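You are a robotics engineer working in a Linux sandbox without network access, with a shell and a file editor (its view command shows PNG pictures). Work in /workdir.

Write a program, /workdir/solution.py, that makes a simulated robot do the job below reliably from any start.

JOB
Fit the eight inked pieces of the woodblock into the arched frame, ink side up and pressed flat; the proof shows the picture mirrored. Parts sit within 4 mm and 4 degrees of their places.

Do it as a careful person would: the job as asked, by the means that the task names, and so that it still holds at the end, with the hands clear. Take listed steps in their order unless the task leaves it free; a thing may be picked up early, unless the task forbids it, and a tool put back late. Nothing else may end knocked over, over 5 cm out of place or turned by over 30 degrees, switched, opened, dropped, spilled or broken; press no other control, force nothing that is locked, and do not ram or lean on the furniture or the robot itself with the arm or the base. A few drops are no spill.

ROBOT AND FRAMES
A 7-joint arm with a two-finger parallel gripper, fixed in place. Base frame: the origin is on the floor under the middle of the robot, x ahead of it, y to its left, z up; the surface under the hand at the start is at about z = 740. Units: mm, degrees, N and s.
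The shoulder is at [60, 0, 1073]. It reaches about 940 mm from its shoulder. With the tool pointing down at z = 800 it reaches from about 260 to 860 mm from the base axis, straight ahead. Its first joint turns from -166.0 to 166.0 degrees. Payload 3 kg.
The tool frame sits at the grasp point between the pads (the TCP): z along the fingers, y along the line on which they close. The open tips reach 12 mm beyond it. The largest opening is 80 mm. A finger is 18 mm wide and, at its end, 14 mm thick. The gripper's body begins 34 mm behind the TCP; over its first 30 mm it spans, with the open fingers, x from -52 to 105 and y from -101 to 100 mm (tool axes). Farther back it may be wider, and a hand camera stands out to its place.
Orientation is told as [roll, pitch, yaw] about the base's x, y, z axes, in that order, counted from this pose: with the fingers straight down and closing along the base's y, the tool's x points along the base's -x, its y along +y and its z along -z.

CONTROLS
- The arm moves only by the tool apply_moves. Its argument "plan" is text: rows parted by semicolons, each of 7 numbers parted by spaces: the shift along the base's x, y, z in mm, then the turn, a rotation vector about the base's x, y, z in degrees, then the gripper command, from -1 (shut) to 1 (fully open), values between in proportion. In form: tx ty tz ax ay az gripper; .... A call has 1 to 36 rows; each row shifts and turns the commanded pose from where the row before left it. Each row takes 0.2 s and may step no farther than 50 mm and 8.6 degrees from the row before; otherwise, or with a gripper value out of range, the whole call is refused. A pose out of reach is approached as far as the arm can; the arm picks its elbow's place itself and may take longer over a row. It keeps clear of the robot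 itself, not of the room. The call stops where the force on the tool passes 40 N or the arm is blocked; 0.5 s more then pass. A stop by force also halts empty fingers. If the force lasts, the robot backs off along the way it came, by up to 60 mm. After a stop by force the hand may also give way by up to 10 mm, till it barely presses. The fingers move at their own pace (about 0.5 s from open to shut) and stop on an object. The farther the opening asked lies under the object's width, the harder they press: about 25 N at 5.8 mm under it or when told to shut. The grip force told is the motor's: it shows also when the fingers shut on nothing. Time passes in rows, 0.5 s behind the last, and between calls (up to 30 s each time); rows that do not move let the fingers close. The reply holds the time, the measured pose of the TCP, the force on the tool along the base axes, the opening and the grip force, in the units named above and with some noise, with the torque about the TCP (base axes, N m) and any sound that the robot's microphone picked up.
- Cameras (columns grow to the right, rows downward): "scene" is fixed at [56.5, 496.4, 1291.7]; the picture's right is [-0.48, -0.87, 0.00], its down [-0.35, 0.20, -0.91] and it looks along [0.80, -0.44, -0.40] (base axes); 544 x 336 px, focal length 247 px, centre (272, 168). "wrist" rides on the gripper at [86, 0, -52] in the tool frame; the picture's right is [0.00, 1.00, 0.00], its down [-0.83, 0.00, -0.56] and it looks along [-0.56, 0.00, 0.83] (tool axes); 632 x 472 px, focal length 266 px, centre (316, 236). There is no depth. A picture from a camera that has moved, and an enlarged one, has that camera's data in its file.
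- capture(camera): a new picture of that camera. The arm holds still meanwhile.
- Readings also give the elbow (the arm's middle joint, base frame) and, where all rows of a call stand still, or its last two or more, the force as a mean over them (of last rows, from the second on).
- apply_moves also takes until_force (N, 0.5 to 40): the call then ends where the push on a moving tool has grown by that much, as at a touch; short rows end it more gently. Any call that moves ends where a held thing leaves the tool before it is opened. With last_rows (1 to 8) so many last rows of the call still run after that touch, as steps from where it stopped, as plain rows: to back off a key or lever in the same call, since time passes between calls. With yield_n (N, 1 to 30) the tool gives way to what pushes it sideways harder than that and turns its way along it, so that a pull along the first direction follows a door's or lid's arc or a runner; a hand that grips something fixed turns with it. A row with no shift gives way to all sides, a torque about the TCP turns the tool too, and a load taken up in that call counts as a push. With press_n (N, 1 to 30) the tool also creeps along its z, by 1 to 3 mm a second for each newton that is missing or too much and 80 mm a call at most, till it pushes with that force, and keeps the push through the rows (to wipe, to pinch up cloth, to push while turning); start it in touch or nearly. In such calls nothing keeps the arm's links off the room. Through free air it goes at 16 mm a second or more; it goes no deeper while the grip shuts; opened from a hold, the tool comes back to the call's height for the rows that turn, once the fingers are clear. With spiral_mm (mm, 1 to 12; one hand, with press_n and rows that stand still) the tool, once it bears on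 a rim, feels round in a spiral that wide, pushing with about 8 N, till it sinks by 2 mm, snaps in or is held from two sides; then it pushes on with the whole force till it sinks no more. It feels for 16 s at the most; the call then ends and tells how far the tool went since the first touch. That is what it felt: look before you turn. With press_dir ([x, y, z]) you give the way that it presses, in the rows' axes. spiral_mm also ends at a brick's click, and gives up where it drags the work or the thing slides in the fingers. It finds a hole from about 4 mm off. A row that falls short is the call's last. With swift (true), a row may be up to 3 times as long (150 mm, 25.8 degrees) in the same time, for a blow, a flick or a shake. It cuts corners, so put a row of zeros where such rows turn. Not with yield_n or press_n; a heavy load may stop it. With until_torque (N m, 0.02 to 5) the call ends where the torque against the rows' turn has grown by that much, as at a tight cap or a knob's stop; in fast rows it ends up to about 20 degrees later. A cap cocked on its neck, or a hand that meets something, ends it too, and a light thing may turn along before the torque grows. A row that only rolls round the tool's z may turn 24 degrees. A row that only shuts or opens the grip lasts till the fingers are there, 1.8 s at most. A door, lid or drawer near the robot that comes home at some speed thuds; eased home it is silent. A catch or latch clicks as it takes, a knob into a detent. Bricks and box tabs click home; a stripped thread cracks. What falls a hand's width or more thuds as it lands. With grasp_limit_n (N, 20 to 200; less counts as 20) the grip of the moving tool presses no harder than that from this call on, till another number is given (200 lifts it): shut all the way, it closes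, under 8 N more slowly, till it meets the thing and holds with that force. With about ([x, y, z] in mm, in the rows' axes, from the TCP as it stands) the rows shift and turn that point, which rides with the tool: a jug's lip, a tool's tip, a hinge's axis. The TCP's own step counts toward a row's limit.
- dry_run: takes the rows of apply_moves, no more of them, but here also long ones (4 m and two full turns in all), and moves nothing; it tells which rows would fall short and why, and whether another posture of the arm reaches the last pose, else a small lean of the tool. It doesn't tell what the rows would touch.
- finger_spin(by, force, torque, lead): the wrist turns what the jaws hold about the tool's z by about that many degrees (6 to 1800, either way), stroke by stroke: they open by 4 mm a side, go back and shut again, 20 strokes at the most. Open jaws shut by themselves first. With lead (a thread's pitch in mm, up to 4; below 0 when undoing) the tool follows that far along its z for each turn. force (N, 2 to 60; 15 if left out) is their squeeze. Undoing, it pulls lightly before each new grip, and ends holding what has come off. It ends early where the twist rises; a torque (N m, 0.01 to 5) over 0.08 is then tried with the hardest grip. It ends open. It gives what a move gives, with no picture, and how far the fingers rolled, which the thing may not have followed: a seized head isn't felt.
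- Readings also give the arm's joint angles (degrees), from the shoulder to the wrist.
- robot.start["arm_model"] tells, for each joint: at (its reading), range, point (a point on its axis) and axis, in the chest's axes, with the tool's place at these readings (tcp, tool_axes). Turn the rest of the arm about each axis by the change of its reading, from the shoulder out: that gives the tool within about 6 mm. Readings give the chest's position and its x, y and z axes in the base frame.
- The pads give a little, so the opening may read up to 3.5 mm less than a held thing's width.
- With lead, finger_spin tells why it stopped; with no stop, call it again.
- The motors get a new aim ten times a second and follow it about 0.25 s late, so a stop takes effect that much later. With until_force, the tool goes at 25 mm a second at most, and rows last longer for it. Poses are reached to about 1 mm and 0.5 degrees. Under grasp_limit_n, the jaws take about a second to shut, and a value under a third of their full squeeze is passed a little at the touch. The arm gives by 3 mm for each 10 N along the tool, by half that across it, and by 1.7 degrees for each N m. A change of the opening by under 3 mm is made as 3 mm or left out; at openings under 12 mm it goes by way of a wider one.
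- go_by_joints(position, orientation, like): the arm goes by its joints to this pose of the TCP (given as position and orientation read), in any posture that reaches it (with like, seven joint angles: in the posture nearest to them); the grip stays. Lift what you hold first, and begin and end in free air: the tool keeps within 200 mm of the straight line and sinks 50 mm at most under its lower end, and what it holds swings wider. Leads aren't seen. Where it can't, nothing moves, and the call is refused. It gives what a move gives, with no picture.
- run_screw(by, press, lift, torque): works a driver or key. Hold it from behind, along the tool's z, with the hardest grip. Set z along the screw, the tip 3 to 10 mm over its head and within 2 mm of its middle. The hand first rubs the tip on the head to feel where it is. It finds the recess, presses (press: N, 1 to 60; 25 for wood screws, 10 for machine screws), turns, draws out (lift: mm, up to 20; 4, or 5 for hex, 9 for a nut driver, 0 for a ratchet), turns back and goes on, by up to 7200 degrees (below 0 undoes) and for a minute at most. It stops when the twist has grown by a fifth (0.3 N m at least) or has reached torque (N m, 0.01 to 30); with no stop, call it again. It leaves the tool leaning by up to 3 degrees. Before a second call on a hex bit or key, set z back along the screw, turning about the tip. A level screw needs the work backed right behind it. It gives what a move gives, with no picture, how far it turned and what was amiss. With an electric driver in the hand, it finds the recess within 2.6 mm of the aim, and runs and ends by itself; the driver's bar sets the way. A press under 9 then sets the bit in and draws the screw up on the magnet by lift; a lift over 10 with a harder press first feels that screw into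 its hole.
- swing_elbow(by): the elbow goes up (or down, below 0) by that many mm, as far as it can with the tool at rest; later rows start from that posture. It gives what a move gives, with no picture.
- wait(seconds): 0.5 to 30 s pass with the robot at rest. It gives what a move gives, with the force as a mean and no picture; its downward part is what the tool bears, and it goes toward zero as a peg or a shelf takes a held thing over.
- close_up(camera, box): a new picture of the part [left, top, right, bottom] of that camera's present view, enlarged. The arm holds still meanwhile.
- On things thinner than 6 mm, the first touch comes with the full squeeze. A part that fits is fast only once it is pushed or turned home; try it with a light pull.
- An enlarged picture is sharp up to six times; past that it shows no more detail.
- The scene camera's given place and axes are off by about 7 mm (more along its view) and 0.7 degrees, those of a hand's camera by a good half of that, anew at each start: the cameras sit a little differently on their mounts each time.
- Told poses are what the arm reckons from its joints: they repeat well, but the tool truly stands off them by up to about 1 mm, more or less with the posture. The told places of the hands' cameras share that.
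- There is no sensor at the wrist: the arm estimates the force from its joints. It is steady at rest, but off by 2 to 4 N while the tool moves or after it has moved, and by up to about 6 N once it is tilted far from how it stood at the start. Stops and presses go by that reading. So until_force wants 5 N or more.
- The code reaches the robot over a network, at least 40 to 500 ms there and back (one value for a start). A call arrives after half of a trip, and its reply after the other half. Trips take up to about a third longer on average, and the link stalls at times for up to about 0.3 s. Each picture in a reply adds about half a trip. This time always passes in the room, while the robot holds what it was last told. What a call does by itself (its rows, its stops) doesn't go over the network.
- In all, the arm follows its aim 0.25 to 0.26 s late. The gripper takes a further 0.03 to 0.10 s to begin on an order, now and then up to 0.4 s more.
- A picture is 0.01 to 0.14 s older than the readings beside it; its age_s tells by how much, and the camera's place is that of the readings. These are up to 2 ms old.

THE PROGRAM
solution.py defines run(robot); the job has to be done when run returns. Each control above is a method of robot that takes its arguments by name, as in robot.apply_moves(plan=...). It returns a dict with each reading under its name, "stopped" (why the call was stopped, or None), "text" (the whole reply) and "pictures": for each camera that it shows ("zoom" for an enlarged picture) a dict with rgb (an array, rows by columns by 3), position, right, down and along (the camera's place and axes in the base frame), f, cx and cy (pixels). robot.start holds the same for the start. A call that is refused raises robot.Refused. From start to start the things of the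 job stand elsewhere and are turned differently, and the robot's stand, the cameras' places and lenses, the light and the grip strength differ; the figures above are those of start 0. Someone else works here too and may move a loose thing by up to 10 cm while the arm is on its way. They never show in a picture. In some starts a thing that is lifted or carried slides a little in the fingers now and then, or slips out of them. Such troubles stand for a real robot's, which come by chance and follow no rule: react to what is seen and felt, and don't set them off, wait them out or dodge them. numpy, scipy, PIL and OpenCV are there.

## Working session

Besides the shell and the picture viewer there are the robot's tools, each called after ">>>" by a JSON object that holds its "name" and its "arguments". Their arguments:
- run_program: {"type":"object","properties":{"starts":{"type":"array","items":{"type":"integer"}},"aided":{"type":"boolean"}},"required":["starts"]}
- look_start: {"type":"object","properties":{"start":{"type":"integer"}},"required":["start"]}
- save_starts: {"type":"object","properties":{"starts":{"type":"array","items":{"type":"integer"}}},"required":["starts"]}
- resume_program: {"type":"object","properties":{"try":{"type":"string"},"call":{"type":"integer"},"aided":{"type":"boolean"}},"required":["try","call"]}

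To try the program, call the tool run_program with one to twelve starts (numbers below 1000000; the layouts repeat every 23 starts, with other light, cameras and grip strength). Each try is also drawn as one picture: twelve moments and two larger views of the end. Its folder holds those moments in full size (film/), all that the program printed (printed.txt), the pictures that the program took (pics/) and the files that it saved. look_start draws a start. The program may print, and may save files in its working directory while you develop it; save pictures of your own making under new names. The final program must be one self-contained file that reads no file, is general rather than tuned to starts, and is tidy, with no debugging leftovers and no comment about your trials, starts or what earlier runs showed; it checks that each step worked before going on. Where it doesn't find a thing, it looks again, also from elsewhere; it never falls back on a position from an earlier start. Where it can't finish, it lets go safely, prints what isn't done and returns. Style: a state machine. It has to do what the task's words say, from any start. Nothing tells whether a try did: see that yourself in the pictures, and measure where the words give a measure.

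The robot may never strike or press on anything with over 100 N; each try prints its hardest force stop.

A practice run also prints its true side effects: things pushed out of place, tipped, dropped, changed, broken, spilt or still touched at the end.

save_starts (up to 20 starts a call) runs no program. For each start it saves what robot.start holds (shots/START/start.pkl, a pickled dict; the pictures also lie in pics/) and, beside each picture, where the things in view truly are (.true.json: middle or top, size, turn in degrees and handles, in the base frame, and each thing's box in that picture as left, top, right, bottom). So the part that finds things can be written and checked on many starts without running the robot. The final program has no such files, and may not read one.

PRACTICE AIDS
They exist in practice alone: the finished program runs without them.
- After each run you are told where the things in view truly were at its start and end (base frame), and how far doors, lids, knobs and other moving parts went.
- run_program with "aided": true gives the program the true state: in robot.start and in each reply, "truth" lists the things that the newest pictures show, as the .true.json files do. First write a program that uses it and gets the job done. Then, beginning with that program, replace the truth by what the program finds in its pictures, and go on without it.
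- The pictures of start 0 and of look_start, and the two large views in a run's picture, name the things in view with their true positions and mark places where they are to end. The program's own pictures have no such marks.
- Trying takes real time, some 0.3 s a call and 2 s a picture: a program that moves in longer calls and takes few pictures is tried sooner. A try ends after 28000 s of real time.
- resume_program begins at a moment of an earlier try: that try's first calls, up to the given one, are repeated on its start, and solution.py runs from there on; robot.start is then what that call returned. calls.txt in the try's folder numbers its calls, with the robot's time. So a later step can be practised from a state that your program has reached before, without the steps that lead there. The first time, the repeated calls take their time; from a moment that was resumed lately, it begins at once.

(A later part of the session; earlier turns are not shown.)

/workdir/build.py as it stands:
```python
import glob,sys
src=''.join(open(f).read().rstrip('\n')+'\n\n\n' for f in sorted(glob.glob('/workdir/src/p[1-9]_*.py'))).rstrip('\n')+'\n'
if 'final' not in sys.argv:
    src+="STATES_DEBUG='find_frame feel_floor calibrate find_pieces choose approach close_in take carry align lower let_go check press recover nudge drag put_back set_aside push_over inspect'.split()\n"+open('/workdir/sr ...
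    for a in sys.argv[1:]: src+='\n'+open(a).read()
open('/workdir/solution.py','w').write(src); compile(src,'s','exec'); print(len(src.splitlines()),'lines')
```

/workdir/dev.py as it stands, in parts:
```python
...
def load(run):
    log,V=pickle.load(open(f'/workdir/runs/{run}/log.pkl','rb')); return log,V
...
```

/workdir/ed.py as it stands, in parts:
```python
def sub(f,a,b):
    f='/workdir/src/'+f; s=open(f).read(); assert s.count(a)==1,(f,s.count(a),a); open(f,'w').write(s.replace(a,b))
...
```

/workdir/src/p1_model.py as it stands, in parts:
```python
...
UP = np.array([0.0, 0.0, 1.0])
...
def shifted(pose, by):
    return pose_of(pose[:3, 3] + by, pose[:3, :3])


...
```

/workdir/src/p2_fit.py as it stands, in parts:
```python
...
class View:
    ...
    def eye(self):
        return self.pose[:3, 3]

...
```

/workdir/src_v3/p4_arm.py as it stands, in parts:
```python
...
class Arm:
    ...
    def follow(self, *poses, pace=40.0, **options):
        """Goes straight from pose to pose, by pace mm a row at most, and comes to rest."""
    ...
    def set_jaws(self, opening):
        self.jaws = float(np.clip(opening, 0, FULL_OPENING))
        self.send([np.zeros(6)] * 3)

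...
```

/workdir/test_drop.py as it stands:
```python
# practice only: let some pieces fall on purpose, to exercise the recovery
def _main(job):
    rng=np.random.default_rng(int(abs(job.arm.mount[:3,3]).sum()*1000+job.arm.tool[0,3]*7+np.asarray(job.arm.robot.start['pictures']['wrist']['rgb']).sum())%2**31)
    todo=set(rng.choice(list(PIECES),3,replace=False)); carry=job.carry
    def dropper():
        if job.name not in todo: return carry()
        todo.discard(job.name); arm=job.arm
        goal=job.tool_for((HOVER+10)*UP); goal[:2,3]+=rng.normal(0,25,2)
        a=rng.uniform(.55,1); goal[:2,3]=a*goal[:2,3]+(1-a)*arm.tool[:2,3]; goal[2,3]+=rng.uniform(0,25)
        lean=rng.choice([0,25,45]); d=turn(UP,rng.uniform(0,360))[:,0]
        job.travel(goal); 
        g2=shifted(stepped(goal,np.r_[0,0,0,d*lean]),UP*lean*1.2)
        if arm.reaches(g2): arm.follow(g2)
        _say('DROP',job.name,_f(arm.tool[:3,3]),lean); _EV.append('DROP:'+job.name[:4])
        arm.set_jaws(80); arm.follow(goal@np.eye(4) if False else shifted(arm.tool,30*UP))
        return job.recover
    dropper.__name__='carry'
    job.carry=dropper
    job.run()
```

```bash
cd /workdir && cat src/p1_model.py; cat src/p2_fit.py
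```

```text
"""Fits the eight inked pieces of the woodblock into their arched frame.

The hand camera finds the frame and the pieces by their outlines. Each piece is
taken near its top, measured again in the fingers, lowered into its place,
pressed flat and checked. Units: mm, degrees, N. Poses are 4 x 4 matrices in the
robot's base frame.
"""
import itertools
from collections import Counter
from dataclasses import dataclass

import cv2
import numpy as np
from scipy import ndimage, optimize, spatial
from scipy.spatial.transform import Rotation

# ------------------------------------------------------------------ the block

# The block as seen from its ink side (the proof, mirrored), counter-clockwise.
ARCH = [(x, 142 - 22 * (x / 100) ** 2) for x in range(100, -101, -25)]
DISC = [(20 + 28 * np.cos(a), 96 + 28 * np.sin(a)) for a in np.linspace(0, np.pi, 9)]
BORDER = [(-100, 0), (100, 0), *ARCH]
OUTLINES = {
    "street": [(-100, 0), (100, 0), (100, 26), (46, 29), (-6, 21), (-52, 21), (-100, 25)],
    "gabled house": [(-100, 25), (-52, 21), (-52, 76), (-76, 97), (-100, 76)],
    "tree": [(46, 29), (100, 26), (100, 80), (91, 93), (75, 99), (58, 94), (46, 80)],
    "stepped house": [(-52, 21), (-6, 21), (-6, 88), (-17, 88), (-17, 101), (-41, 101),
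                      (-41, 88), (-52, 88)],
    "low house": [(-6, 21), (46, 29), (46, 66), (35, 81), (5, 81), (-6, 66)],
    "day sky": [(-100, 77.8), (-97.94, 77.8), (-76, 97), (-54.06, 77.8), (-52, 77.8), (-52, 88),
                (-41, 88), (-41, 101), (-17, 101), (-17, 88), (-6, 88), *DISC[:3:-1],
                (20, 140.9), *ARCH[4:]],
    "evening sky": [(46.33, 82.6), (48.23, 82.6), (58, 94), (75, 99), (91, 93), (98.2, 82.6),
                    (100, 82.6), *ARCH[:4], (20, 140.9), *DISC[4::-1]],
    "sun": [(-6, 68.7), (-4.02, 68.7), (5, 81), (35, 81), (44.02, 68.7), (46, 68.7), (46, 80),
            *DISC, (-6, 88)],
}
# The street's dark ink hardly stands out from its walls, but the light dashes cut into it do.
DASH_PITCH = 10
DASHES = {"street": [(x + 5 * (row % 2), y) for row, y in enumerate((3.85, 8.85, 13.85, 17.85))
                     for x in range(-95, 95, DASH_PITCH)]}
PLAY = 0.3              # each part is cut this far back from the lines above
THICKNESS = 22.0
CHAMFER = 1.5           # round the pieces' undersides and the frame's mouth
MOUTH_DEPTH = 5.0
RIM_WIDTH = 18.0
FRAME_HEIGHT = 20.0
POCKET_DEPTH = 10.6

# ------------------------------------------------------------------- geometry

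UP = np.array([0.0, 0.0, 1.0])


def unit(v):
    return v / np.maximum(np.linalg.norm(v, axis=-1, keepdims=True), 1e-12)


def pose_of(position=(0, 0, 0), rotation=np.eye(3)):
    pose = np.eye(4)
    pose[:3, :3], pose[:3, 3] = rotation, position
    return pose


def turn(axis, degrees):
    return Rotation.from_rotvec(unit(np.asarray(axis, float)) * degrees, degrees=True).as_matrix()


def inverse(pose):
    return pose_of(-pose[:3, :3].T @ pose[:3, 3], pose[:3, :3].T)


def apply(pose, points):
    return points @ pose[:3, :3].T + pose[:3, 3]


def shifted(pose, by):
    return pose_of(pose[:3, 3] + by, pose[:3, :3])


def step_between(a, b):
    """The shift and the rotation vector (degrees) that lead from pose a to pose b."""
    spin = Rotation.from_matrix(b[:3, :3] @ a[:3, :3].T).as_rotvec(degrees=True)
    return np.r_[b[:3, 3] - a[:3, 3], spin]


def stepped(pose, step):
    spin = Rotation.from_rotvec(step[3:], degrees=True).as_matrix()
    return pose_of(pose[:3, 3] + step[:3], spin @ pose[:3, :3])


def distance(a, b):
    """How far two poses lie apart: (mm, degrees)."""
    step = step_between(a, b)
    return np.linalg.norm(step[:3]), np.linalg.norm(step[3:])


def tilt_of(pose):
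    return np.degrees(np.arccos(np.clip(pose[2, 2], -1, 1)))


def heading_of(pose):
    return np.degrees(np.arctan2(pose[1, 0] - pose[0, 1], pose[0, 0] + pose[1, 1]))


def levelled(pose, z):
    return pose_of([*pose[:2, 3], z], turn(UP, heading_of(pose)))


def wrapped(degrees, lowest=-180.0):
    return (degrees - lowest) % 360 + lowest


def heights_of(shape, pose):
    return apply(pose, shape.corners)[:, 2]


def at_height(points, z):
    return np.column_stack([points, np.broadcast_to(z, len(points))])


def edge_normals(polygon):
    along = unit(np.roll(polygon, -1, 0) - polygon)
    return np.column_stack([along[:, 1], -along[:, 0]])


def grown(polygon, by):
    after = edge_normals(polygon)
    before = np.roll(after, 1, 0)
    return polygon + by * (before + after) / (1 + (before * after).sum(1))[:, None]


def along_outline(polygon, spacing, margin=0.0):
    """Evenly spread points of a polygon's outline, with their outward normals."""
    points, normals = [], []
    for a, b, normal in zip(polygon, np.roll(polygon, -1, 0), edge_normals(polygon)):
        length = np.linalg.norm(b - a)
        if length > 2 * margin:
            s = np.linspace(margin, length - margin, int(length / spacing) + 2) / length
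            points.append(a + s[:, None] * (b - a))
            normals.append(np.tile(normal, (len(s), 1)))
    return np.vstack(points), np.vstack(normals)


def cross2(a, b):
    return a[..., 0] * b[..., 1] - a[..., 1] * b[..., 0]


def signed_distance(polygon, points):
    """Distance of points from a polygon's outline, negative inside."""
    edge = np.roll(polygon, -1, 0) - polygon
    rel = points[:, None] - polygon
    s = np.clip((rel * edge).sum(2) / (edge * edge).sum(1), 0, 1)
    gap = np.linalg.norm(rel - s[..., None] * edge, axis=2).min(1)
    spans = (rel[..., 1] >= 0) != (rel[..., 1] >= edge[:, 1])
    crossings = (spans & ((cross2(edge, rel) > 0) == (edge[:, 1] > 0))).sum(1)
    return np.where(crossings % 2 == 1, -gap, gap)


def moments_of(shape):
    """Area, centroid and covariance of a polygon or of a mask."""
    m = cv2.moments(shape.astype(np.float32))
    covariance = np.array([[m["mu20"], m["mu11"]], [m["mu11"], m["mu02"]]]) / m["m00"]
    return m["m00"], np.array([m["m10"], m["m01"]]) / m["m00"], covariance


class Prism:
    """A polygon, perhaps with a hole, that reaches from z = -height up to z = 0."""

    def __init__(self, outline, height, hole=None):
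        self.outline, self.height, self.hole = np.asarray(outline, float), height, hole
        self.radius = np.linalg.norm(self.outline, axis=1).max()
        self.corners = np.vstack([at_height(self.outline, z) for z in (0, -height)])

    def plan_distance(self, points):
        gap = signed_distance(self.outline, points)
        return gap if self.hole is None else np.maximum(gap, -signed_distance(self.hole, points))

    def clearance(self, points):
        """About how far points lie from the solid, negative inside."""
        above = np.maximum(points[:, 2], -self.height - points[:, 2])
        return np.maximum(self.plan_distance(points[:, :2]), above)

    def hides(self, eye, points):
        """Which lines of sight from the eye to the points pass through the solid."""
        ray = points - eye
        dz = np.where(abs(ray[:, 2]) < 1e-9, 1e-9, ray[:, 2])
        t = np.sort([-eye[2] / dz, (-self.height - eye[2]) / dz], axis=0)
        first, last = np.maximum(t[0], 0), np.minimum(t[1], 1 - 1 / np.linalg.norm(ray, axis=1))
        start = eye[:2] + ray[:, :2] * first[:, None]
        span = (ray[:, :2] * (last - first)[:, None])[:, None]
        hidden = self.plan_distance(start) < 0
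        for loop in (self.outline, self.hole):
            if loop is not None:
                edge, rel = np.roll(loop, -1, 0) - loop, loop - start[:, None]
                det = cross2(span, edge) + 1e-12
                a, b = cross2(rel, edge) / det, cross2(rel, span) / det
                hidden |= ((a > 0) & (a < 1) & (b > 0) & (b < 1)).any(1)
        return hidden & (last > first)


# The guises of an edge: one of its faces is seen, both are, or both are with the ink down.
OUTLINE, CREASE, REAR_CREASE = 1, 2, 4


class Shape(Prism):
    """A prism with sample points on the edges that a camera can find.

    Each point has the normals of the two faces that meet there, and says in which
    guise it serves a rough fit (by colours) and a fine one (by sharp changes).
    """

    def __init__(self, outline, height, hole=None, chamfer=0.0):
        super().__init__(outline, height, hole)
        self.core = Prism(outline, height - chamfer, hole)      # what may hide its own edges
        self.points, self.tangents, self.face_a, self.face_b, self.dashes = np.zeros((5, 0, 3))
        self.rough, self.fine = np.zeros((2, 0), int)

    def add_edges(self, points, tangents, face_a, face_b, rough=0, fine=OUTLINE):
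        for name, rows in (("points", points), ("tangents", tangents),
                           ("face_a", face_a), ("face_b", face_b)):
            rows = np.broadcast_to(rows, points.shape)
            setattr(self, name, np.vstack([getattr(self, name), rows]))
        self.rough = np.r_[self.rough, np.full(len(points), rough)]
        self.fine = np.r_[self.fine, np.full(len(points), fine)]

    def add_ring(self, polygon, z, face_a, face_b, spacing, **guises):
        """An edge round a polygon; the faces' normals are given as (outward, upward)."""
        points, normals = along_outline(polygon, spacing, margin=1.2)
        faces = [unit(at_height(normals * out, up)) for out, up in (face_a, face_b)]
        self.add_edges(at_height(points, z), np.cross(UP, at_height(normals, 0)), *faces, **guises)


def piece_shape(name):
    """The shape of a piece about the centroid of its ink face, and its home in the frame."""
    outline = grown(np.array(OUTLINES[name], float), -PLAY)
    centre = moments_of(outline)[1]
    shape = Shape(outline - centre, THICKNESS, chamfer=CHAMFER)
    shape.add_ring(shape.outline, 0, (0, 1), (1, 0), 1.5,
                   rough=OUTLINE | CREASE, fine=OUTLINE | CREASE)
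    shape.add_ring(shape.outline, CHAMFER - THICKNESS, (1, 0), (1, -1), 3,
                   fine=OUTLINE | REAR_CREASE)
    shape.add_ring(grown(shape.outline, -CHAMFER), -THICKNESS, (1, -1), (0, -1), 3)
    normals = at_height(edge_normals(shape.outline), 0)
    heights = np.linspace(4 - THICKNESS, -2, 5)
    for corner, before, after in zip(shape.outline, np.roll(normals, 1, 0), normals):
        if cross2(before, after) > 0:
            shape.add_edges(at_height(np.tile(corner, (5, 1)), heights), UP, before, after)
    shape.dashes = at_height(np.reshape(DASHES.get(name, ()), (-1, 2)) - centre, 0)
    shape.home = pose_of([*(centre - FRAME_MIDDLE), THICKNESS - POCKET_DEPTH])
    return shape


def frame_shape():
    """The shape of the frame about its middle at the rim's height."""
    border = np.array(BORDER, float) - FRAME_MIDDLE
    wall, slope = grown(border, PLAY), (-MOUTH_DEPTH, CHAMFER)
    shape = Shape(grown(border, RIM_WIDTH), FRAME_HEIGHT, hole=grown(wall, CHAMFER))
    shape.add_ring(shape.outline, 0, (0, 1), (1, 0), 3, rough=OUTLINE, fine=OUTLINE | CREASE)
    shape.add_ring(shape.outline, -FRAME_HEIGHT, (1, 0), (0, -1), 3, rough=OUTLINE)
    shape.add_ring(shape.hole, 0, (0, 1), slope, 3, rough=OUTLINE, fine=OUTLINE | CREASE)
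    shape.add_ring(wall, -MOUTH_DEPTH, slope, (-1, 0), 3, rough=OUTLINE)
    # The floor mirrors the walls, which blurs its edge.
    shape.add_ring(wall, -POCKET_DEPTH, (0, 1), (-1, 0), 3, rough=CREASE, fine=0)
    return shape


FRAME_MIDDLE = np.array([0.0, 71.0])
FRAME = frame_shape()
PIECES = {name: piece_shape(name) for name in OUTLINES}
SHAPES = {"frame": FRAME, **PIECES}
# ------------------------------------------------------- pictures and fitting

FINGER_WIDTH, FINGER_TIP = 18.0, 12.0
PALM = -34.0            # the gripper's body begins here on the tool's z
POINT_WEIGHT = 0.1      # neighbouring points of an edge err alike, so each counts for little

# How far a thing is likely to lie from where it is expected, see fit().
FREE = (15, 15, 15, 10, 10, 10)
RESTING = (15, 15, 15, 0.3, 0.3, 10)
LEVEL = (5, 5, 0.3, 0.1, 0.1, 3)
NEAR = (5, 5, 5, 3, 3, 3)


def hand_solids(tool, opening):
    """The fingers and the palm, a little enlarged, as (prism, pose) pairs."""
    finger = np.array([(-1, 14), (-1, -14), (8, -45), (42, -45), (38, -28), (18, -6), (16, 14)])
    finger = finger + (opening / 2, 0)
    sideways = np.array([[0, 0, 1], [1, 0, 0], [0, 1, 0]])
    solids = [(Prism(finger * (side, 1), 26), tool @ pose_of([13, 0, 0], sideways))
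              for side in (1, -1)]
    palm = Prism([(-52, -101), (34, -101), (34, 101), (-52, 101)], 60)
    return solids + [(palm, tool @ pose_of([0, 0, PALM + 3]))]


def log_colour(rgb):
    """Redness, yellowness and brightness, each as a logarithm."""
    r, g, b = np.moveaxis(np.log(np.maximum(rgb, 0) + 8), -1, 0)
    return np.stack([r - g, g - b, (r + g + b) / 3], -1)


class View:
    """A picture of the hand camera, with the pose of the tool that took it."""

    def __init__(self, picture, tool, mount, opening):
        self.rgb = np.asarray(picture["rgb"], np.float32)
        self.f = picture["f"]
        self.centre = np.array([picture["cx"], picture["cy"]]) - 0.5
        self.size = np.array(self.rgb.shape[1::-1])
        self.tool, self.mount = tool, mount
        self.hand = hand_solids(tool, opening)

    @property
    def pose(self):
        return self.tool @ self.mount

    @property
    def eye(self):
        return self.pose[:3, 3]

    def project(self, points):
        local = apply(inverse(self.pose), points)
        return local[..., :2] / np.maximum(local[..., 2:], 1) * self.f + self.centre

    def rays(self, pixels):
        return unit(at_height((pixels - self.centre) / self.f, 1)) @ self.pose[:3, :3].T

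    def planes(self, pixels, along):
        """The normals of the planes through the eye and lines of the picture."""
        return unit(np.cross(self.rays(pixels), self.rays(pixels + along)))

    def mm_per_px(self, points):
        return apply(inverse(self.pose), points)[..., 2] / self.f

    def tolerance(self, points):
        """How many pixels beside these points their images may lie."""
        return np.maximum(0.8, 0.35 / self.mm_per_px(points))

    def facing(self, pose):
        """The cosine of the angle under which the top of a thing in this pose is seen."""
        return pose[:3, 2] @ unit(self.eye - pose[:3, 3])

    def sample(self, pixels, image=None):
        image = self.rgb if image is None else image
        return cv2.remap(image, pixels.astype(np.float32), None, cv2.INTER_LINEAR,
                         borderMode=cv2.BORDER_REPLICATE)

    def sees(self, points, solids=()):
        pixels = self.project(points)
        seen = ((pixels > 3) & (pixels < self.size - 4)).all(1)
        for solid, pose in (*self.hand, *solids):
            back = inverse(pose)
            seen[seen] = ~solid.hides(apply(back, self.eye), apply(back, points[seen]))
        return seen


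class EdgeProbe:
    """The edge points of a shape that a view shows, each with a search line across it."""

    def __init__(self, view, shape, pose, solids, rough=False):
        rotation = pose[:3, :3]
        points = apply(pose, shape.points)
        sight = unit(view.eye - points)
        a, b = ((faces @ rotation.T * sight).sum(1) for faces in (shape.face_a, shape.face_b))
        crease = CREASE if pose[2, 2] > -0.6 else 0 if rough else REAR_CREASE
        guise = np.where(a * b < 0, OUTLINE, np.where(np.minimum(a, b) > 0, crease, 0))
        use = guise & (shape.rough if rough and view.facing(pose) > 0.15 else shape.fine) > 0
        self.wanted = use.sum()
        use[use] = view.sees(points[use], [(shape.core, pose), *solids])
        self.view, self.points, self.rough = view, points[use], rough
        self.trust = np.where((guise & shape.rough)[use] > 0, 1.0, 0.4)
        self.telling = (guise & (shape.rough | OUTLINE))[use] > 0       # the others may not show
        self.pixels = view.project(self.points)
        self.along, outward = (view.project(self.points + 0.2 * way[use] @ rotation.T) - self.pixels
                               for way in (shape.tangents, shape.face_b))
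        self.along = unit(self.along)
        self.across = self.along[:, ::-1] * (1, -1)
        self.across *= np.where((outward * self.across).sum(1) < 0, -1, 1)[:, None]

    def profiles(self, offsets):
        line = self.pixels[:, None] + self.across[:, None] * offsets[:, None]
        return np.mean([self.view.sample(line + self.along[:, None] * s) for s in (-1, 0, 1)], 0)

    def by_colours(self, reach):
        """Where each line passes from the shape's colours to those around it."""
        s = np.linspace(-1.5, 1.5, 37)
        offsets = s * reach
        cells = (log_colour(self.profiles(offsets)) + (1.0, 1.0, -2)) * (11, 11, 7)
        cells = np.ravel_multi_index(np.moveaxis(cells.astype(int), -1, 0), (28,) * 3, mode="clip")
        shares = []
        for weight in (np.clip(-s, 0, 1), np.clip(s, 0, 1)):
            counts = np.bincount(cells.ravel(), np.tile(weight, len(cells)), 28 ** 3)
            shares.append(ndimage.gaussian_filter(counts.reshape((28,) * 3), 0.7).ravel()[cells])
        inside = (shares[0] - shares[1]) / (shares[0] + shares[1] + 1e-6)
        gain = ndimage.correlate1d(inside, np.r_[np.ones(6), 0, -np.ones(6)] / 12, axis=1)
        best = (gain - 0.1 * s ** 2)[:, 6:-6].argmax(1) + 6
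        return offsets[best], gain[np.arange(len(best)), best] > 0.25

    def by_gradient(self, reach):
        """Where the sharpest change of colour lies on each line, to a fraction of a pixel."""
        offsets = np.arange(-reach - 3, reach + 3.01, 0.5)
        profiles = self.profiles(offsets)
        slope = np.linalg.norm(ndimage.gaussian_filter1d(profiles, 1.4, 1, order=1), axis=2) * 2
        left, middle, right = slope[:, 4:-6], slope[:, 5:-5], slope[:, 6:-4]
        offsets = offsets[5:-5]
        peaks = np.where((middle >= left) & (middle > right), middle, 0)
        best = (peaks * np.exp(-0.5 * (offsets / reach) ** 2)).argmax(1)
        pick = np.arange(len(best)), best
        bend = np.minimum(left[pick] - 2 * middle[pick] + right[pick], -1e-6)
        found = peaks[pick] > 1.5 + 0.025 * profiles.mean((1, 2))
        return offsets[best] + np.where(found, 0.25 * (left[pick] - right[pick]) / bend, 0), found

    def clues(self, reach):
        """Rows of (point, normal of a plane through the eye in which it is seen, trust)."""
        offsets, found = (self.by_colours if self.rough else self.by_gradient)(reach)
        planes = self.view.planes(self.pixels + self.across * offsets[:, None], self.along)
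        return np.column_stack([self.points, planes, self.trust])[found]

    def hits(self):
        """Which of the points that must show lie where the picture has them."""
        offsets, found = self.by_gradient(2.5)
        return (found & (abs(offsets) < self.view.tolerance(self.points)))[self.telling]


class DashProbe:
    """The dashes in a shape's ink that a view shows, and the light spot that lies nearest each."""

    WORTH = 12          # of a dash, in edge points
    PATCH = np.mgrid[-4.5:4.6:0.5, -2:2.1:0.25, :1].reshape(3, -1).T

    def __init__(self, view, shape, pose, solids):
        dashes = shape.dashes[view.sees(apply(pose, shape.dashes), solids)
                              & (view.facing(pose) > 0.4)]
        self.view, self.points, self.wanted = view, apply(pose, dashes), 0
        if len(dashes):
            light = view.sample(view.project(apply(pose, dashes[:, None] + self.PATCH))).mean(2)
            ground, peak = np.percentile(light, (40, 100), axis=1, keepdims=True)
            weight = np.maximum(light - 0.6 * ground - 0.4 * peak, 1e-6)
            spots = dashes + weight @ self.PATCH / weight.sum(1, keepdims=True)
            self.pixels = view.project(apply(pose, spots))
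            self.found = (peak > 1.4 * ground + 5)[:, 0] & ((weight > 0.01).mean(1) < 0.35)

    def clues(self, _):
        return np.vstack([np.column_stack([self.points, self.view.planes(self.pixels, way),
                                           np.full(len(self.points), self.WORTH)])[self.found]
                          for way in np.eye(2)])

    def hits(self):
        miss = np.linalg.norm(self.pixels - self.view.project(self.points), axis=1)
        return np.repeat(self.found & (miss < self.view.tolerance(self.points)), self.WORTH)


@dataclass
class Fit:
    pose: np.ndarray
    match: float = 0.0      # the share of the visible edges and dashes that the picture bears out
    seen: float = 0.0       # the share of the edges that nothing hides

    def good(self, match=0.7, seen=0.3):
        return self.match >= match and self.seen >= seen


def best_of(fits):
    return max(fits, key=lambda found: found.match)


def probes_of(parts, pose, view, solids, rough=False):
    placed, probes = [(shape, pose @ offset) for shape, offset in parts], []
    for i, (shape, at) in enumerate(placed):
        others = [*solids, *placed[:i], *placed[i + 1:]]
        probes.append(EdgeProbe(view, shape, at, others, rough))
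        if len(shape.dashes) and not rough:
            probes.append(DashProbe(view, shape, at, others))
    return probes


def judge(parts, pose, view, solids=()):
    """How well a view bears out a rigid group of (shape, relative pose) parts in a pose."""
    probes = probes_of(parts, pose, view, solids)
    hits = [hit for probe in probes if len(probe.points) for hit in probe.hits()]
    shown, wanted = np.sum([(len(probe.points), probe.wanted) for probe in probes if probe.wanted]
                           + [(0, 1)], axis=0)
    return Fit(pose, sum(hits) / max(len(hits), 1), shown / wanted)


def counted_off(shape, pose, view, solids):
    """The pose, or that one dash further either way if the ends of the rows speak for it."""
    def support(shift):
        probe = DashProbe(view, shape, pose @ pose_of([shift, 0, 0]), solids)
        hits = probe.hits()[::probe.WORTH] if len(probe.points) else np.zeros(0)
        return (2 * hits - 1).sum() - 2.5 * bool(shift)

    return pose @ pose_of([max((0, -DASH_PITCH, DASH_PITCH), key=support), 0, 0])


def fit(parts, pose, view, give, slack, solids=(), anchor=None):
    """Lays a rigid group of (shape, relative pose) parts on what a view shows.

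    The pose may be off by slack mm at first. give tells how far it is likely to lie
    from the anchor pose: mm along the base's axes, and degrees about them.
    """
    anchor = pose if anchor is None else anchor
    stiffness = np.diag(1 / np.square(give))
    slack_px = slack * view.f / np.linalg.norm(pose[:3, 3] - view.eye)
    rough = [r for r in slack_px * np.array([1, 1, 0.7, 0.5, 0.35, 0.25, 0.15]) if r > 2.5]
    for stage, reach in enumerate(rough + [2.5, 2.0, 1.5]):
        is_rough = stage < len(rough)
        clues = [probe.clues(reach) for probe in probes_of(parts, pose, view, solids, is_rough)
                 if len(probe.points) > 5]
        if sum(map(len, clues)) < 15:
            return Fit(pose)
        points, normals, trust = np.hsplit(np.vstack(clues), (3, 6))
        local = apply(inverse(pose), points)
        noise = view.mm_per_px(points) * reach * (0.3 if is_rough else 0.2)
        for _ in range(5):
            points = apply(pose, local)
            miss = (normals * (points - view.eye)).sum(1)
            weight = POINT_WEIGHT * trust[:, 0] / (noise ** 2 + miss ** 2)
            slope = np.hstack([normals, np.radians(np.cross(points - pose[:3, 3], normals))])
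            pull = stiffness @ step_between(pose, anchor) - slope.T @ (weight * miss)
            pose = stepped(pose, np.linalg.solve(slope.T * weight @ slope + stiffness, pull))
    if len(parts[0][0].dashes):
        pose = counted_off(parts[0][0], pose, view, solids)
    return judge(parts, pose, view, solids)


def best_fit(parts, pose, view, solids=(), give=FREE):
    """The best of some fits that begin at a pose, or a little nearer to the eye or farther."""
    sight, best = unit(pose[:3, 3] - view.eye), Fit(pose)
    for slack, depth in ((2, 0), (0, 0), (4, 0), (4, -7), (4, 7), (7, 0)):
        found = fit(parts, shifted(pose, depth * sight), view, give, slack, solids, anchor=pose)
        best = best_of([best, found])
        if best.match > 0.88:
            break
    return best


def alone(shape):
    return [(shape, np.eye(4))]
```

```bash
cd /workdir && python - <<'E'
from ed import *
sub('test_drop.py',"arm.set_jaws(80); arm.follow(goal@np.eye(4) if False else shifted(arm.tool,30*UP))","arm.set_jaws(80); job.held=None; arm.follow(shifted(arm.tool,30*UP))")
E
cat ed.py; python build.py; python - <<'E'
import json,glob
for s in (5,12):
    f=glob.glob('/workdir/shots/%d/pics/*scene*.true.json'%s) or glob.glob('/workdir/shots/%d/*.true.json'%s)
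    print(s,f)
    for t in json.load(open(f[0])) if f else []:
        print('  ',{k:v for k,v in t.items() if k not in('box',)})
E
grep -h "street" runs/012_start5/trace.txt | cut -c1-200 | head -30
```

```text
def sub(f,a,b):
    f='/workdir/src/'+f; s=open(f).read(); assert s.count(a)==1,(f,s.count(a),a); open(f,'w').write(s.replace(a,b))
def between(f,a,z,b):
    f='/workdir/src/'+f; s=open(f).read(); assert s.count(a)==1,(f,s.count(a),a); i=s.index(a); j=s.index(z,i+len(a)) if z else len(s); open(f,'w').write(s[:i]+b+s[j:])
1795 lines
5 ['/workdir/shots/5/pics/000_scene.true.json']Traceback (most recent call last):
  File "<stdin>", line 2, in <module>
  File "/workdir/ed.py", line 2, in sub
    f='/workdir/src/'+f; s=open(f).read(); assert s.count(a)==1,(f,s.count(a),a); open(f,'w').write(s.replace(a,b))
                           ~~~~^^^
FileNotFoundError: [Errno 2] No such file or directory: '/workdir/src/test_drop.py'
Traceback (most recent call last):
  File "<stdin>", line 6, in <module>
AttributeError: 'str' object has no attribute 'items'
grep: runs/012_start5/trace.txt: No such file or directory
```

```bash
cd /workdir && python - <<'E'
from ed import *
sub('../test_drop.py',"arm.set_jaws(80); arm.follow(goal@np.eye(4) if False else shifted(arm.tool,30*UP))","arm.set_jaws(80); job.held=None; arm.follow(shifted(arm.tool,30*UP))")
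E
ls runs | tr '\n' ' ' | tail -c 900; echo; python - <<'E'
import json,glob
for s in (5,12):
    f=glob.glob('/workdir/shots/%d/pics/*scene*.true.json'%s)
    d=json.load(open(f[0])); print(s,type(d),list(d)[:10])
    for t in d.get('things',[]):
        print('  ',{k:v for k,v in t.items() if k not in('box',)})
E
```

```text
002_start1 004_start12 005_start12 006_start12 007_start0 007_start1 007_start10 007_start11 007_start2 007_start3 007_start4 007_start5 007_start6 007_start7 007_start8 007_start9 008_start12 008_start6 009_start12 010_start5 011_start0 011_start1 011_start11 011_start13 011_start16 011_start17 011_start18 011_start19 011_start21 011_start4 011_start5 011_start7 012_start10 012_start12 012_start13 012_start14 012_start15 012_start2 012_start20 012_start22 012_start3 012_start6 012_start8 012_start9 013_start24 013_start25 013_start26 013_start28 013_start29 013_start31 013_start33 013_start36 
5 <class 'dict'> ['time_s', 'things']
   {'name': 'arched block frame', 'centre': [627.0, -48.0, 762.0], 'size': [236.0, 178.0, 20.0], 'yaw': -90.0, 'tilt': 0, 'foot_top_z': [752.0, 772.0]}
   {'name': 'street piece', 'centre': [498.0, 205.0, 753.0], 'size': [199.0, 28.0, 22.0], 'yaw': 88.0, 'tilt': 90, 'foot_top_z': [736.0, 770.0]}
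   {'name': 'gabled house piece', 'centre': [663.0, 356.0, 758.0], 'size': [47.0, 75.0, 22.0], 'yaw': 27.0, 'tilt': 13, 'foot_top_z': [737.0, 778.0]}
   {'name': 'stepped house piece', 'centre': [784.0, -333.0, 763.0], 'size': [45.0, 79.0, 22.0], 'yaw': 148.0, 'tilt': 0, 'foot_top_z': [752.0, 774.0]}
   {'name': 'low house piece', 'centre': [800.0, 21.0, 763.0], 'size': [51.0, 59.0, 22.0], 'yaw': -85.0, 'tilt': 0, 'foot_top_z': [752.0, 774.0]}
   {'name': 'tree piece', 'centre': [464.0, -233.0, 751.0], 'size': [53.0, 72.0, 22.0], 'yaw': -160.0, 'tilt': 0, 'foot_top_z': [740.0, 762.0]}
   {'name': 'sun piece', 'centre': [584.0, -413.0, 763.0], 'size': [55.0, 55.0, 22.0], 'yaw': 143.0, 'tilt': 0, 'foot_top_z': [752.0, 774.0]}
   {'name': 'day sky piece', 'centre': [780.0, 188.0, 763.0], 'size': [119.0, 64.0, 22.0], 'yaw': 180.0, 'tilt': 0, 'foot_top_z': [752.0, 774.0]}
   {'name': 'evening sky piece', 'centre': [821.0, -119.0, 763.0], 'size': [79.0, 58.0, 22.0], 'yaw': 140.0, 'tilt': 0, 'foot_top_z': [752.0, 774.0]}
12 <class 'dict'> ['time_s', 'things']
   {'name': 'arched block frame', 'centre': [568.0, 50.0, 762.0], 'size': [236.0, 178.0, 20.0], 'yaw': -90.0, 'tilt': 0, 'foot_top_z': [752.0, 772.0]}
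   {'name': 'street piece', 'centre': [497.0, 305.0, 763.0], 'size': [199.0, 28.0, 22.0], 'yaw': 88.0, 'tilt': 0, 'foot_top_z': [752.0, 774.0]}
   {'name': 'gabled house piece', 'centre': [587.0, 334.0, 763.0], 'size': [47.0, 75.0, 22.0], 'yaw': -176.0, 'tilt': 0, 'foot_top_z': [752.0, 774.0]}
   {'name': 'stepped house piece', 'centre': [580.0, -210.0, 763.0], 'size': [45.0, 79.0, 22.0], 'yaw': 127.0, 'tilt': 0, 'foot_top_z': [752.0, 774.0]}
   {'name': 'low house piece', 'centre': [587.0, 217.0, 763.0], 'size': [51.0, 59.0, 22.0], 'yaw': -108.0, 'tilt': 0, 'foot_top_z': [752.0, 774.0]}
   {'name': 'tree piece', 'centre': [427.0, -45.0, 751.0], 'size': [53.0, 72.0, 22.0], 'yaw': 95.0, 'tilt': 0, 'foot_top_z': [740.0, 762.0]}
   {'name': 'sun piece', 'centre': [489.0, -303.0, 763.0], 'size': [55.0, 55.0, 22.0], 'yaw': 175.0, 'tilt': 0, 'foot_top_z': [752.0, 774.0]}
   {'name': 'day sky piece', 'centre': [727.0, 289.0, 763.0], 'size': [119.0, 64.0, 22.0], 'yaw': 29.0, 'tilt': 0, 'foot_top_z': [752.0, 774.0]}
   {'name': 'evening sky piece', 'centre': [758.0, 7.0, 763.0], 'size': [79.0, 58.0, 22.0], 'yaw': 38.0, 'tilt': 0, 'foot_top_z': [752.0, 774.0]}
   {'name': 'inking board', 'centre': [625.0, 50.0, 746.0], 'size': [760.0, 310.0, 12.0], 'yaw': -90.0, 'tilt': 0, 'foot_top_z': [740.0, 752.0]}
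```

```bash
cd /workdir && python build.py
```

```text
1795 lines
```

>>> {"name": "run_program", "arguments": {"starts": [5,28,51,12,0,1,4,7], "aided": true}}

```text
start 5: the program ran to its end; ended at 799 s after 364 calls; force stops 0; side effects: none; picture: runs/014_start5/film.png
truly, at the start (base frame, mm): arched block frame middle [627.0, -48.0, 762.0], turned -90.0 degrees; street piece middle [498.0, 205.0, 753.0], turned 88.0 degrees; gabled house piece middle [663.0, 356.0, 758.0], turned 27.0 degrees; stepped house piece middle [784.0, -333.0, 763.0], turned 148.0 degrees; low house piece middle [800.0, 21.0, 763.0], turned -85.0 degrees; tree piece middle [464.0, -233.0, 751.0], turned -160.0 degrees; sun piece middle [584.0, -413.0, 763.0], turned 143.0 degrees; day sky piece middle [780.0, 188.0, 763.0], turned 180.0 degrees; evening sky piece middle [821.0, -119.0, 763.0], turned 140.0 degrees
truly, at the end (base frame, mm): arched block frame middle [637.0, -50.0, 762.0], turned -92.0 degrees; street piece middle [580.0, -48.0, 772.0], turned -92.0 degrees; gabled house piece middle [627.0, 27.0, 772.0], turned -92.0 degrees; stepped house piece middle [628.0, -20.0, 772.0], turned -92.0 degrees; low house piece middle [616.0, -69.0, 772.0], turned -92.0 degrees; tree piece middle [625.0, -123.0, 772.0], turned -92.0 degrees; sun piece middle [662.0, -70.0, 772.0], turned -92.0 degrees; day sky piece middle [677.0, -11.0, 772.0], turned -92.0 degrees; evening sky piece middle [676.0, -111.0, 772.0], turned -92.0 degrees; inking board middle [694.0, -51.0, 746.0], turned -92.0 degrees; yellow t-shirt middle [998.0, -180.0, 762.0], its own corners (two of the hem, then the upper outer ends) [[1049.0, -157.0, 743.0], [994.0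, -186.0, 742.0], [966.0, -118.0, 741.0], [1042.0, -295.0, 741.0]], the middle of its top edge [953.0, -215.0, 742.0], 22% lying open; woodcut proof middle [1005.0, 179.0, 860.0], turned -77.0 degrees
seated 8 pics 134 real 864 take:stre>set_aside set_aside:stre>push_over push_over:stre>find_pieces take:stre>set_aside set_aside:stre>push_over push_over:stre>find_pieces press:step>check

start 28: the program ran to its end; ended at 857 s after 379 calls; force stops 0; side effects: none; picture: runs/014_start28/film.png
truly, at the start (base frame, mm): arched block frame middle [627.0, -48.0, 762.0], turned -90.0 degrees; street piece middle [498.0, 205.0, 753.0], turned 88.0 degrees; gabled house piece middle [663.0, 356.0, 758.0], turned 27.0 degrees; stepped house piece middle [784.0, -333.0, 763.0], turned 148.0 degrees; low house piece middle [800.0, 21.0, 763.0], turned -85.0 degrees; tree piece middle [464.0, -233.0, 751.0], turned -160.0 degrees; sun piece middle [584.0, -413.0, 763.0], turned 143.0 degrees; day sky piece middle [780.0, 188.0, 763.0], turned 180.0 degrees; evening sky piece middle [821.0, -119.0, 763.0], turned 140.0 degrees; inking board middle [684.0, -48.0, 746.0], turned -90.0 degrees
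truly, at the end (base frame, mm): arched block frame middle [633.0, -49.0, 762.0], turned -91.0 degrees; street piece middle [576.0, -47.0, 772.0], turned -91.0 degrees; gabled house piece middle [622.0, 27.0, 772.0], turned -91.0 degrees; stepped house piece middle [624.0, -20.0, 772.0], turned -92.0 degrees; low house piece middle [613.0, -69.0, 772.0], turned -91.0 degrees; tree piece middle [623.0, -122.0, 772.0], turned -91.0 degrees; sun piece middle [658.0, -71.0, 772.0], turned -91.0 degrees; day sky piece middle [673.0, -10.0, 772.0], turned -91.0 degrees; evening sky piece middle [672.0, -110.0, 772.0], turned -91.0 degrees; inking board middle [689.0, -50.0, 746.0], turned -91.0 degrees; yellow t-shirt middle [998.0, -180.0, 762.0], its own corners (two of the hem, then the upper outer ends) [[1049.0, -157.0, 743.0], [994.0, -186.0, 742.0], [966.0, -118.0, 741.0], [1042.0, -295.0, 741.0]], the middle of its top edge [953.0, -215.0, 742.0], 22% lying open; woodcut proof middle [1005.0, 179.0, 860.0], turned -77.0 degrees
seated 8 pics 139 real 930 approach:stre>choose take:stre>set_aside set_aside:stre>push_over push_over:stre>find_pieces approach:stre>find_pieces take:stre>set_aside set_aside:stre>push_over push_over:stre>find_pieces choose:low >nudge nudge:low >check

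start 51: the program ran to its end; ended at 561 s after 304 calls; force stops 0; side effects: none; picture: runs/014_start51/film.png
truly, at the start (base frame, mm): arched block frame middle [627.0, -48.0, 762.0], turned -90.0 degrees; street piece middle [498.0, 205.0, 753.0], turned 88.0 degrees; gabled house piece middle [663.0, 356.0, 758.0], turned 27.0 degrees; stepped house piece middle [784.0, -333.0, 763.0], turned 148.0 degrees; low house piece middle [800.0, 21.0, 763.0], turned -85.0 degrees; tree piece middle [464.0, -233.0, 751.0], turned -160.0 degrees; sun piece middle [584.0, -413.0, 763.0], turned 143.0 degrees; day sky piece middle [780.0, 188.0, 763.0], turned 180.0 degrees; evening sky piece middle [821.0, -119.0, 763.0], turned 140.0 degrees
truly, at the end (base frame, mm): arched block frame middle [633.0, -49.0, 762.0], turned -91.0 degrees; street piece middle [576.0, -48.0, 772.0], turned -91.0 degrees; gabled house piece middle [622.0, 27.0, 772.0], turned -91.0 degrees; stepped house piece middle [624.0, -20.0, 772.0], turned -91.0 degrees; low house piece middle [612.0, -68.0, 772.0], turned -92.0 degrees; tree piece middle [623.0, -122.0, 772.0], turned -91.0 degrees; sun piece middle [656.0, -70.0, 772.0], turned -92.0 degrees; day sky piece middle [673.0, -10.0, 772.0], turned -91.0 degrees; evening sky piece middle [673.0, -111.0, 772.0], turned -92.0 degrees; inking board middle [690.0, -50.0, 746.0], turned -91.0 degrees; yellow t-shirt middle [998.0, -180.0, 762.0], its own corners (two of the hem, then the upper outer ends) [[1049.0, -157.0, 743.0], [994.0, -186.0, 742.0], [966.0, -118.0, 741.0], [1042.0, -295.0, 741.0]], the middle of its top edge [953.0, -215.0, 742.0], 22% lying open; woodcut proof middle [1005.0, 179.0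, 860.0], turned -77.0 degrees
seated 8 pics 95 real 616 take:stre>set_aside set_aside:stre>push_over push_over:stre>find_pieces

start 12: the program ran to its end; ended at 641 s after 309 calls; force stops 0; side effects: none; picture: runs/014_start12/film.png
truly, at the start (base frame, mm): arched block frame middle [568.0, 50.0, 762.0], turned -90.0 degrees; street piece middle [497.0, 305.0, 763.0], turned 88.0 degrees; gabled house piece middle [587.0, 334.0, 763.0], turned -176.0 degrees; stepped house piece middle [580.0, -210.0, 763.0], turned 127.0 degrees; low house piece middle [587.0, 217.0, 763.0], turned -108.0 degrees; tree piece middle [427.0, -45.0, 751.0], turned 95.0 degrees; sun piece middle [489.0, -303.0, 763.0], turned 175.0 degrees; day sky piece middle [727.0, 289.0, 763.0], turned 29.0 degrees; evening sky piece middle [758.0, 7.0, 763.0], turned 38.0 degrees; inking board middle [625.0, 50.0, 746.0], turned -90.0 degrees
truly, at the end (base frame, mm): arched block frame middle [568.0, 50.0, 762.0], turned -90.0 degrees; street piece middle [512.0, 49.0, 772.0], turned -90.0 degrees; gabled house piece middle [555.0, 126.0, 772.0], turned -90.0 degrees; stepped house piece middle [558.0, 79.0, 772.0], turned -90.0 degrees; low house piece middle [549.0, 30.0, 772.0], turned -91.0 degrees; tree piece middle [560.0, -23.0, 772.0], turned -90.0 degrees; sun piece middle [594.0, 31.0, 772.0], turned -90.0 degrees; day sky piece middle [607.0, 91.0, 772.0], turned -90.0 degrees; evening sky piece middle [609.0, -10.0, 772.0], turned -90.0 degrees; inking board middle [625.0, 50.0, 746.0], turned -90.0 degrees; yellow t-shirt middle [948.0, -80.0, 762.0], its own corners (two of the hem, then the upper outer ends) [[999.0, -57.0, 743.0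], [944.0, -86.0, 742.0], [916.0, -18.0, 741.0], [992.0, -195.0, 741.0]], the middle of its top edge [903.0, -115.0, 742.0], 22% lying open; woodcut proof middle [961.0, 256.0, 860.0], turned -91.0 degrees
seated 8 pics 102 real 641 carry:step!slip recover:step>find_pieces close_in:step>approach approach:step>find_pieces take:step!slip recover:step>find_pieces

start 0: the program ran to its end; ended at 479 s after 256 calls; force stops 0; side effects: none; picture: runs/014_start0/film.png
truly, at the start (base frame, mm): arched block frame middle [599.0, -46.0, 762.0], turned 8.0 degrees; street piece middle [541.0, 292.0, 763.0], turned -88.0 degrees; gabled house piece middle [619.0, 237.0, 763.0], turned -23.0 degrees; stepped house piece middle [629.0, -346.0, 763.0], turned 125.0 degrees; low house piece middle [649.0, 119.0, 763.0], turned 170.0 degrees; tree piece middle [509.0, -297.0, 760.0], turned 167.0 degrees; sun piece middle [787.0, -404.0, 763.0], turned -53.0 degrees; day sky piece middle [762.0, 205.0, 763.0], turned 118.0 degrees; evening sky piece middle [804.0, 25.0, 763.0], turned 55.0 degrees
truly, at the end (base frame, mm): arched block frame middle [599.0, -46.0, 762.0], turned 8.0 degrees; street piece middle [607.0, -103.0, 772.0], turned 8.0 degrees; gabled house piece middle [526.0, -69.0, 772.0], turned 7.0 degrees; stepped house piece middle [573.0, -61.0, 772.0], turned 7.0 degrees; low house piece middle [622.0, -63.0, 772.0], turned 8.0 degrees; tree piece middle [673.0, -45.0, 772.0], turned 8.0 degrees; sun piece middle [616.0, -19.0, 772.0], turned 8.0 degrees; day sky piece middle [555.0, -13.0, 772.0], turned 8.0 degrees; evening sky piece middle [654.0, 2.0, 772.0], turned 8.0 degrees; inking board middle [675.0, -50.0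, 746.0], turned -90.0 degrees; yellow t-shirt middle [998.0, -180.0, 762.0], its own corners (two of the hem, then the upper outer ends) [[1049.0, -157.0, 743.0], [994.0, -186.0, 742.0], [966.0, -118.0, 741.0], [1042.0, -295.0, 741.0]], the middle of its top edge [953.0, -215.0, 742.0], 22% lying open
seated 8 pics 72 real 519 press:tree>check press:low >check

start 1: the program ran to its end; ended at 471 s after 252 calls; force stops 0; side effects: none; picture: runs/014_start1/film.png
truly, at the start (base frame, mm): arched block frame middle [618.0, -100.0, 762.0], turned -90.0 degrees; street piece middle [503.0, 149.0, 761.0], turned 39.0 degrees; gabled house piece middle [634.0, 291.0, 760.0], turned -53.0 degrees; stepped house piece middle [498.0, -416.0, 759.0], turned 68.0 degrees; low house piece middle [644.0, 76.0, 763.0], turned -40.0 degrees; tree piece middle [480.0, -294.0, 751.0], turned 172.0 degrees; sun piece middle [552.0, -500.0, 758.0], turned -5.0 degrees; day sky piece middle [788.0, 133.0, 763.0], turned 44.0 degrees; evening sky piece middle [686.0, -301.0, 763.0], turned 16.0 degrees; inking board middle [675.0, -100.0, 746.0], turned -90.0 degrees
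truly, at the end (base frame, mm): arched block frame middle [618.0, -100.0, 762.0], turned -90.0 degrees; street piece middle [561.0, -100.0, 772.0], turned -90.0 degrees; gabled house piece middle [605.0, -24.0, 772.0], turned -90.0 degrees; stepped house piece middle [608.0, -71.0, 772.0], turned -90.0 degrees; low house piece middle [598.0, -120.0, 772.0], turned -91.0 degrees; tree piece middle [610.0, -173.0, 772.0], turned -90.0 degrees; sun piece middle [643.0, -121.0, 772.0], turned -91.0 degrees; day sky piece middle [658.0, -60.0, 772.0], turned -90.0 degrees; evening sky piece middle [659.0, -160.0, 772.0], turned -89.0 degrees; inking board middle [675.0, -100.0, 746.0], turned -90.0 degrees; yellow t-shirt middle [998.0, -230.0, 762.0], its own corners (two of the hem, then the upper outer ends) [[1049.0, -207.0, 743.0], [994.0, -236.0, 742.0], [966.0, -168.0, 741.0], [1042.0, -345.0, 741.0]], the middle of its top edge [953.0, -265.0, 742.0], 22% lying open; woodcut proof middle [982.0, 152.0, 860.0], turned -92.0 degrees
seated 8 pics 65 real 490

start 4: the program ran to its end; ended at 481 s after 260 calls; force stops 0; side effects: none; picture: runs/014_start4/film.png
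truly, at the start (base frame, mm): arched block frame middle [587.0, -101.0, 762.0], turned 73.0 degrees; street piece middle [471.0, 179.0, 759.0], turned 174.0 degrees; gabled house piece middle [616.0, 204.0, 763.0], turned -5.0 degrees; stepped house piece middle [678.0, -509.0, 757.0], turned -101.0 degrees; low house piece middle [744.0, -156.0, 763.0], turned 0.0 degrees; tree piece middle [483.0, -349.0, 751.0], turned 167.0 degrees; sun piece middle [554.0, -487.0, 761.0], turned -97.0 degrees; day sky piece middle [741.0, 150.0, 763.0], turned 82.0 degrees; evening sky piece middle [668.0, -309.0, 763.0], turned 94.0 degrees
truly, at the end (base frame, mm): arched block frame middle [587.0, -101.0, 762.0], turned 73.0 degrees; street piece middle [642.0, -117.0, 772.0], turned 73.0 degrees; gabled house piece middle [578.0, -178.0, 772.0], turned 73.0 degrees; stepped house piece middle [589.0, -132.0, 772.0], turned 72.0 degrees; low house piece middle [613.0, -88.0, 772.0], turned 73.0 degrees; tree piece middle [618.0, -33.0, 772.0], turned 73.0 degrees; sun piece middle [569.0, -74.0, 772.0], turned 73.0 degrees; day sky piece middle [539.0, -128.0, 772.0], turned 73.0 degrees; evening sky piece middle [566.0, -31.0, 772.0], turned 74.0 degrees; inking board middle [675.0, -100.0, 746.0], turned -90.0 degrees; woodcut proof middle [959.0, 134.0, 860.0], turned -84.0 degrees; yellow t-shirt middle [998.0, -230.0, 762.0], its own corners (two of the hem, then the upper outer ends) [[1049.0, -207.0, 743.0], [994.0, -236.0, 742.0], [966.0, -168.0, 741.0], [1042.0, -345.0, 741.0]], the middle of its top edge [953.0, -265.0, 742.0], 22% lying open
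seated 8 pics 71 real 492 press:day >check choose:day >nudge nudge:day >check take:sun!slip recover:sun>find_pieces

start 7: the program ran to its end; ended at 493 s after 268 calls; force stops 0; side effects: none; picture: runs/014_start7/film.png
truly, at the start (base frame, mm): arched block frame middle [628.0, -175.0, 762.0], turned -90.0 degrees; street piece middle [501.0, 395.0, 751.0], turned -96.0 degrees; gabled house piece middle [629.0, 423.0, 763.0], turned 58.0 degrees; stepped house piece middle [810.0, -194.0, 763.0], turned -124.0 degrees; low house piece middle [791.0, 43.0, 763.0], turned 4.0 degrees; tree piece middle [460.0, -107.0, 751.0], turned 104.0 degrees; sun piece middle [796.0, -292.0, 763.0], turned 50.0 degrees; day sky piece middle [741.0, 300.0, 763.0], turned 82.0 degrees; evening sky piece middle [817.0, 132.0, 763.0], turned 9.0 degrees; inking board middle [675.0, 50.0, 746.0], turned -90.0 degrees
truly, at the end (base frame, mm): arched block frame middle [628.0, -175.0, 762.0], turned -90.0 degrees; street piece middle [571.0, -175.0, 772.0], turned -90.0 degrees; gabled house piece middle [616.0, -99.0, 772.0], turned -90.0 degrees; stepped house piece middle [618.0, -146.0, 772.0], turned -90.0 degrees; low house piece middle [608.0, -196.0, 772.0], turned -90.0 degrees; tree piece middle [620.0, -249.0, 772.0], turned -90.0 degrees; sun piece middle [653.0, -195.0, 772.0], turned -88.0 degrees; day sky piece middle [666.0, -135.0, 772.0], turned -90.0 degrees; evening sky piece middle [669.0, -235.0, 772.0], turned -90.0 degrees; inking board middle [675.0, 50.0, 746.0], turned -90.0 degrees; yellow t-shirt middle [998.0, -80.0, 762.0], its own corners (two of the hem, then the upper outer ends) [[1049.0, -57.0, 743.0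], [994.0, -86.0, 742.0], [966.0, -18.0, 741.0], [1042.0, -195.0, 741.0]], the middle of its top edge [953.0, -115.0, 742.0], 22% lying open; folded teal t-shirt middle [1003.0, -423.0, 792.0], turned 90.0 degrees
seated 8 pics 73 real 522 press:tree>check choose:tree>nudge nudge:tree>check press:step>check choose:step>nudge nudge:step>check
```

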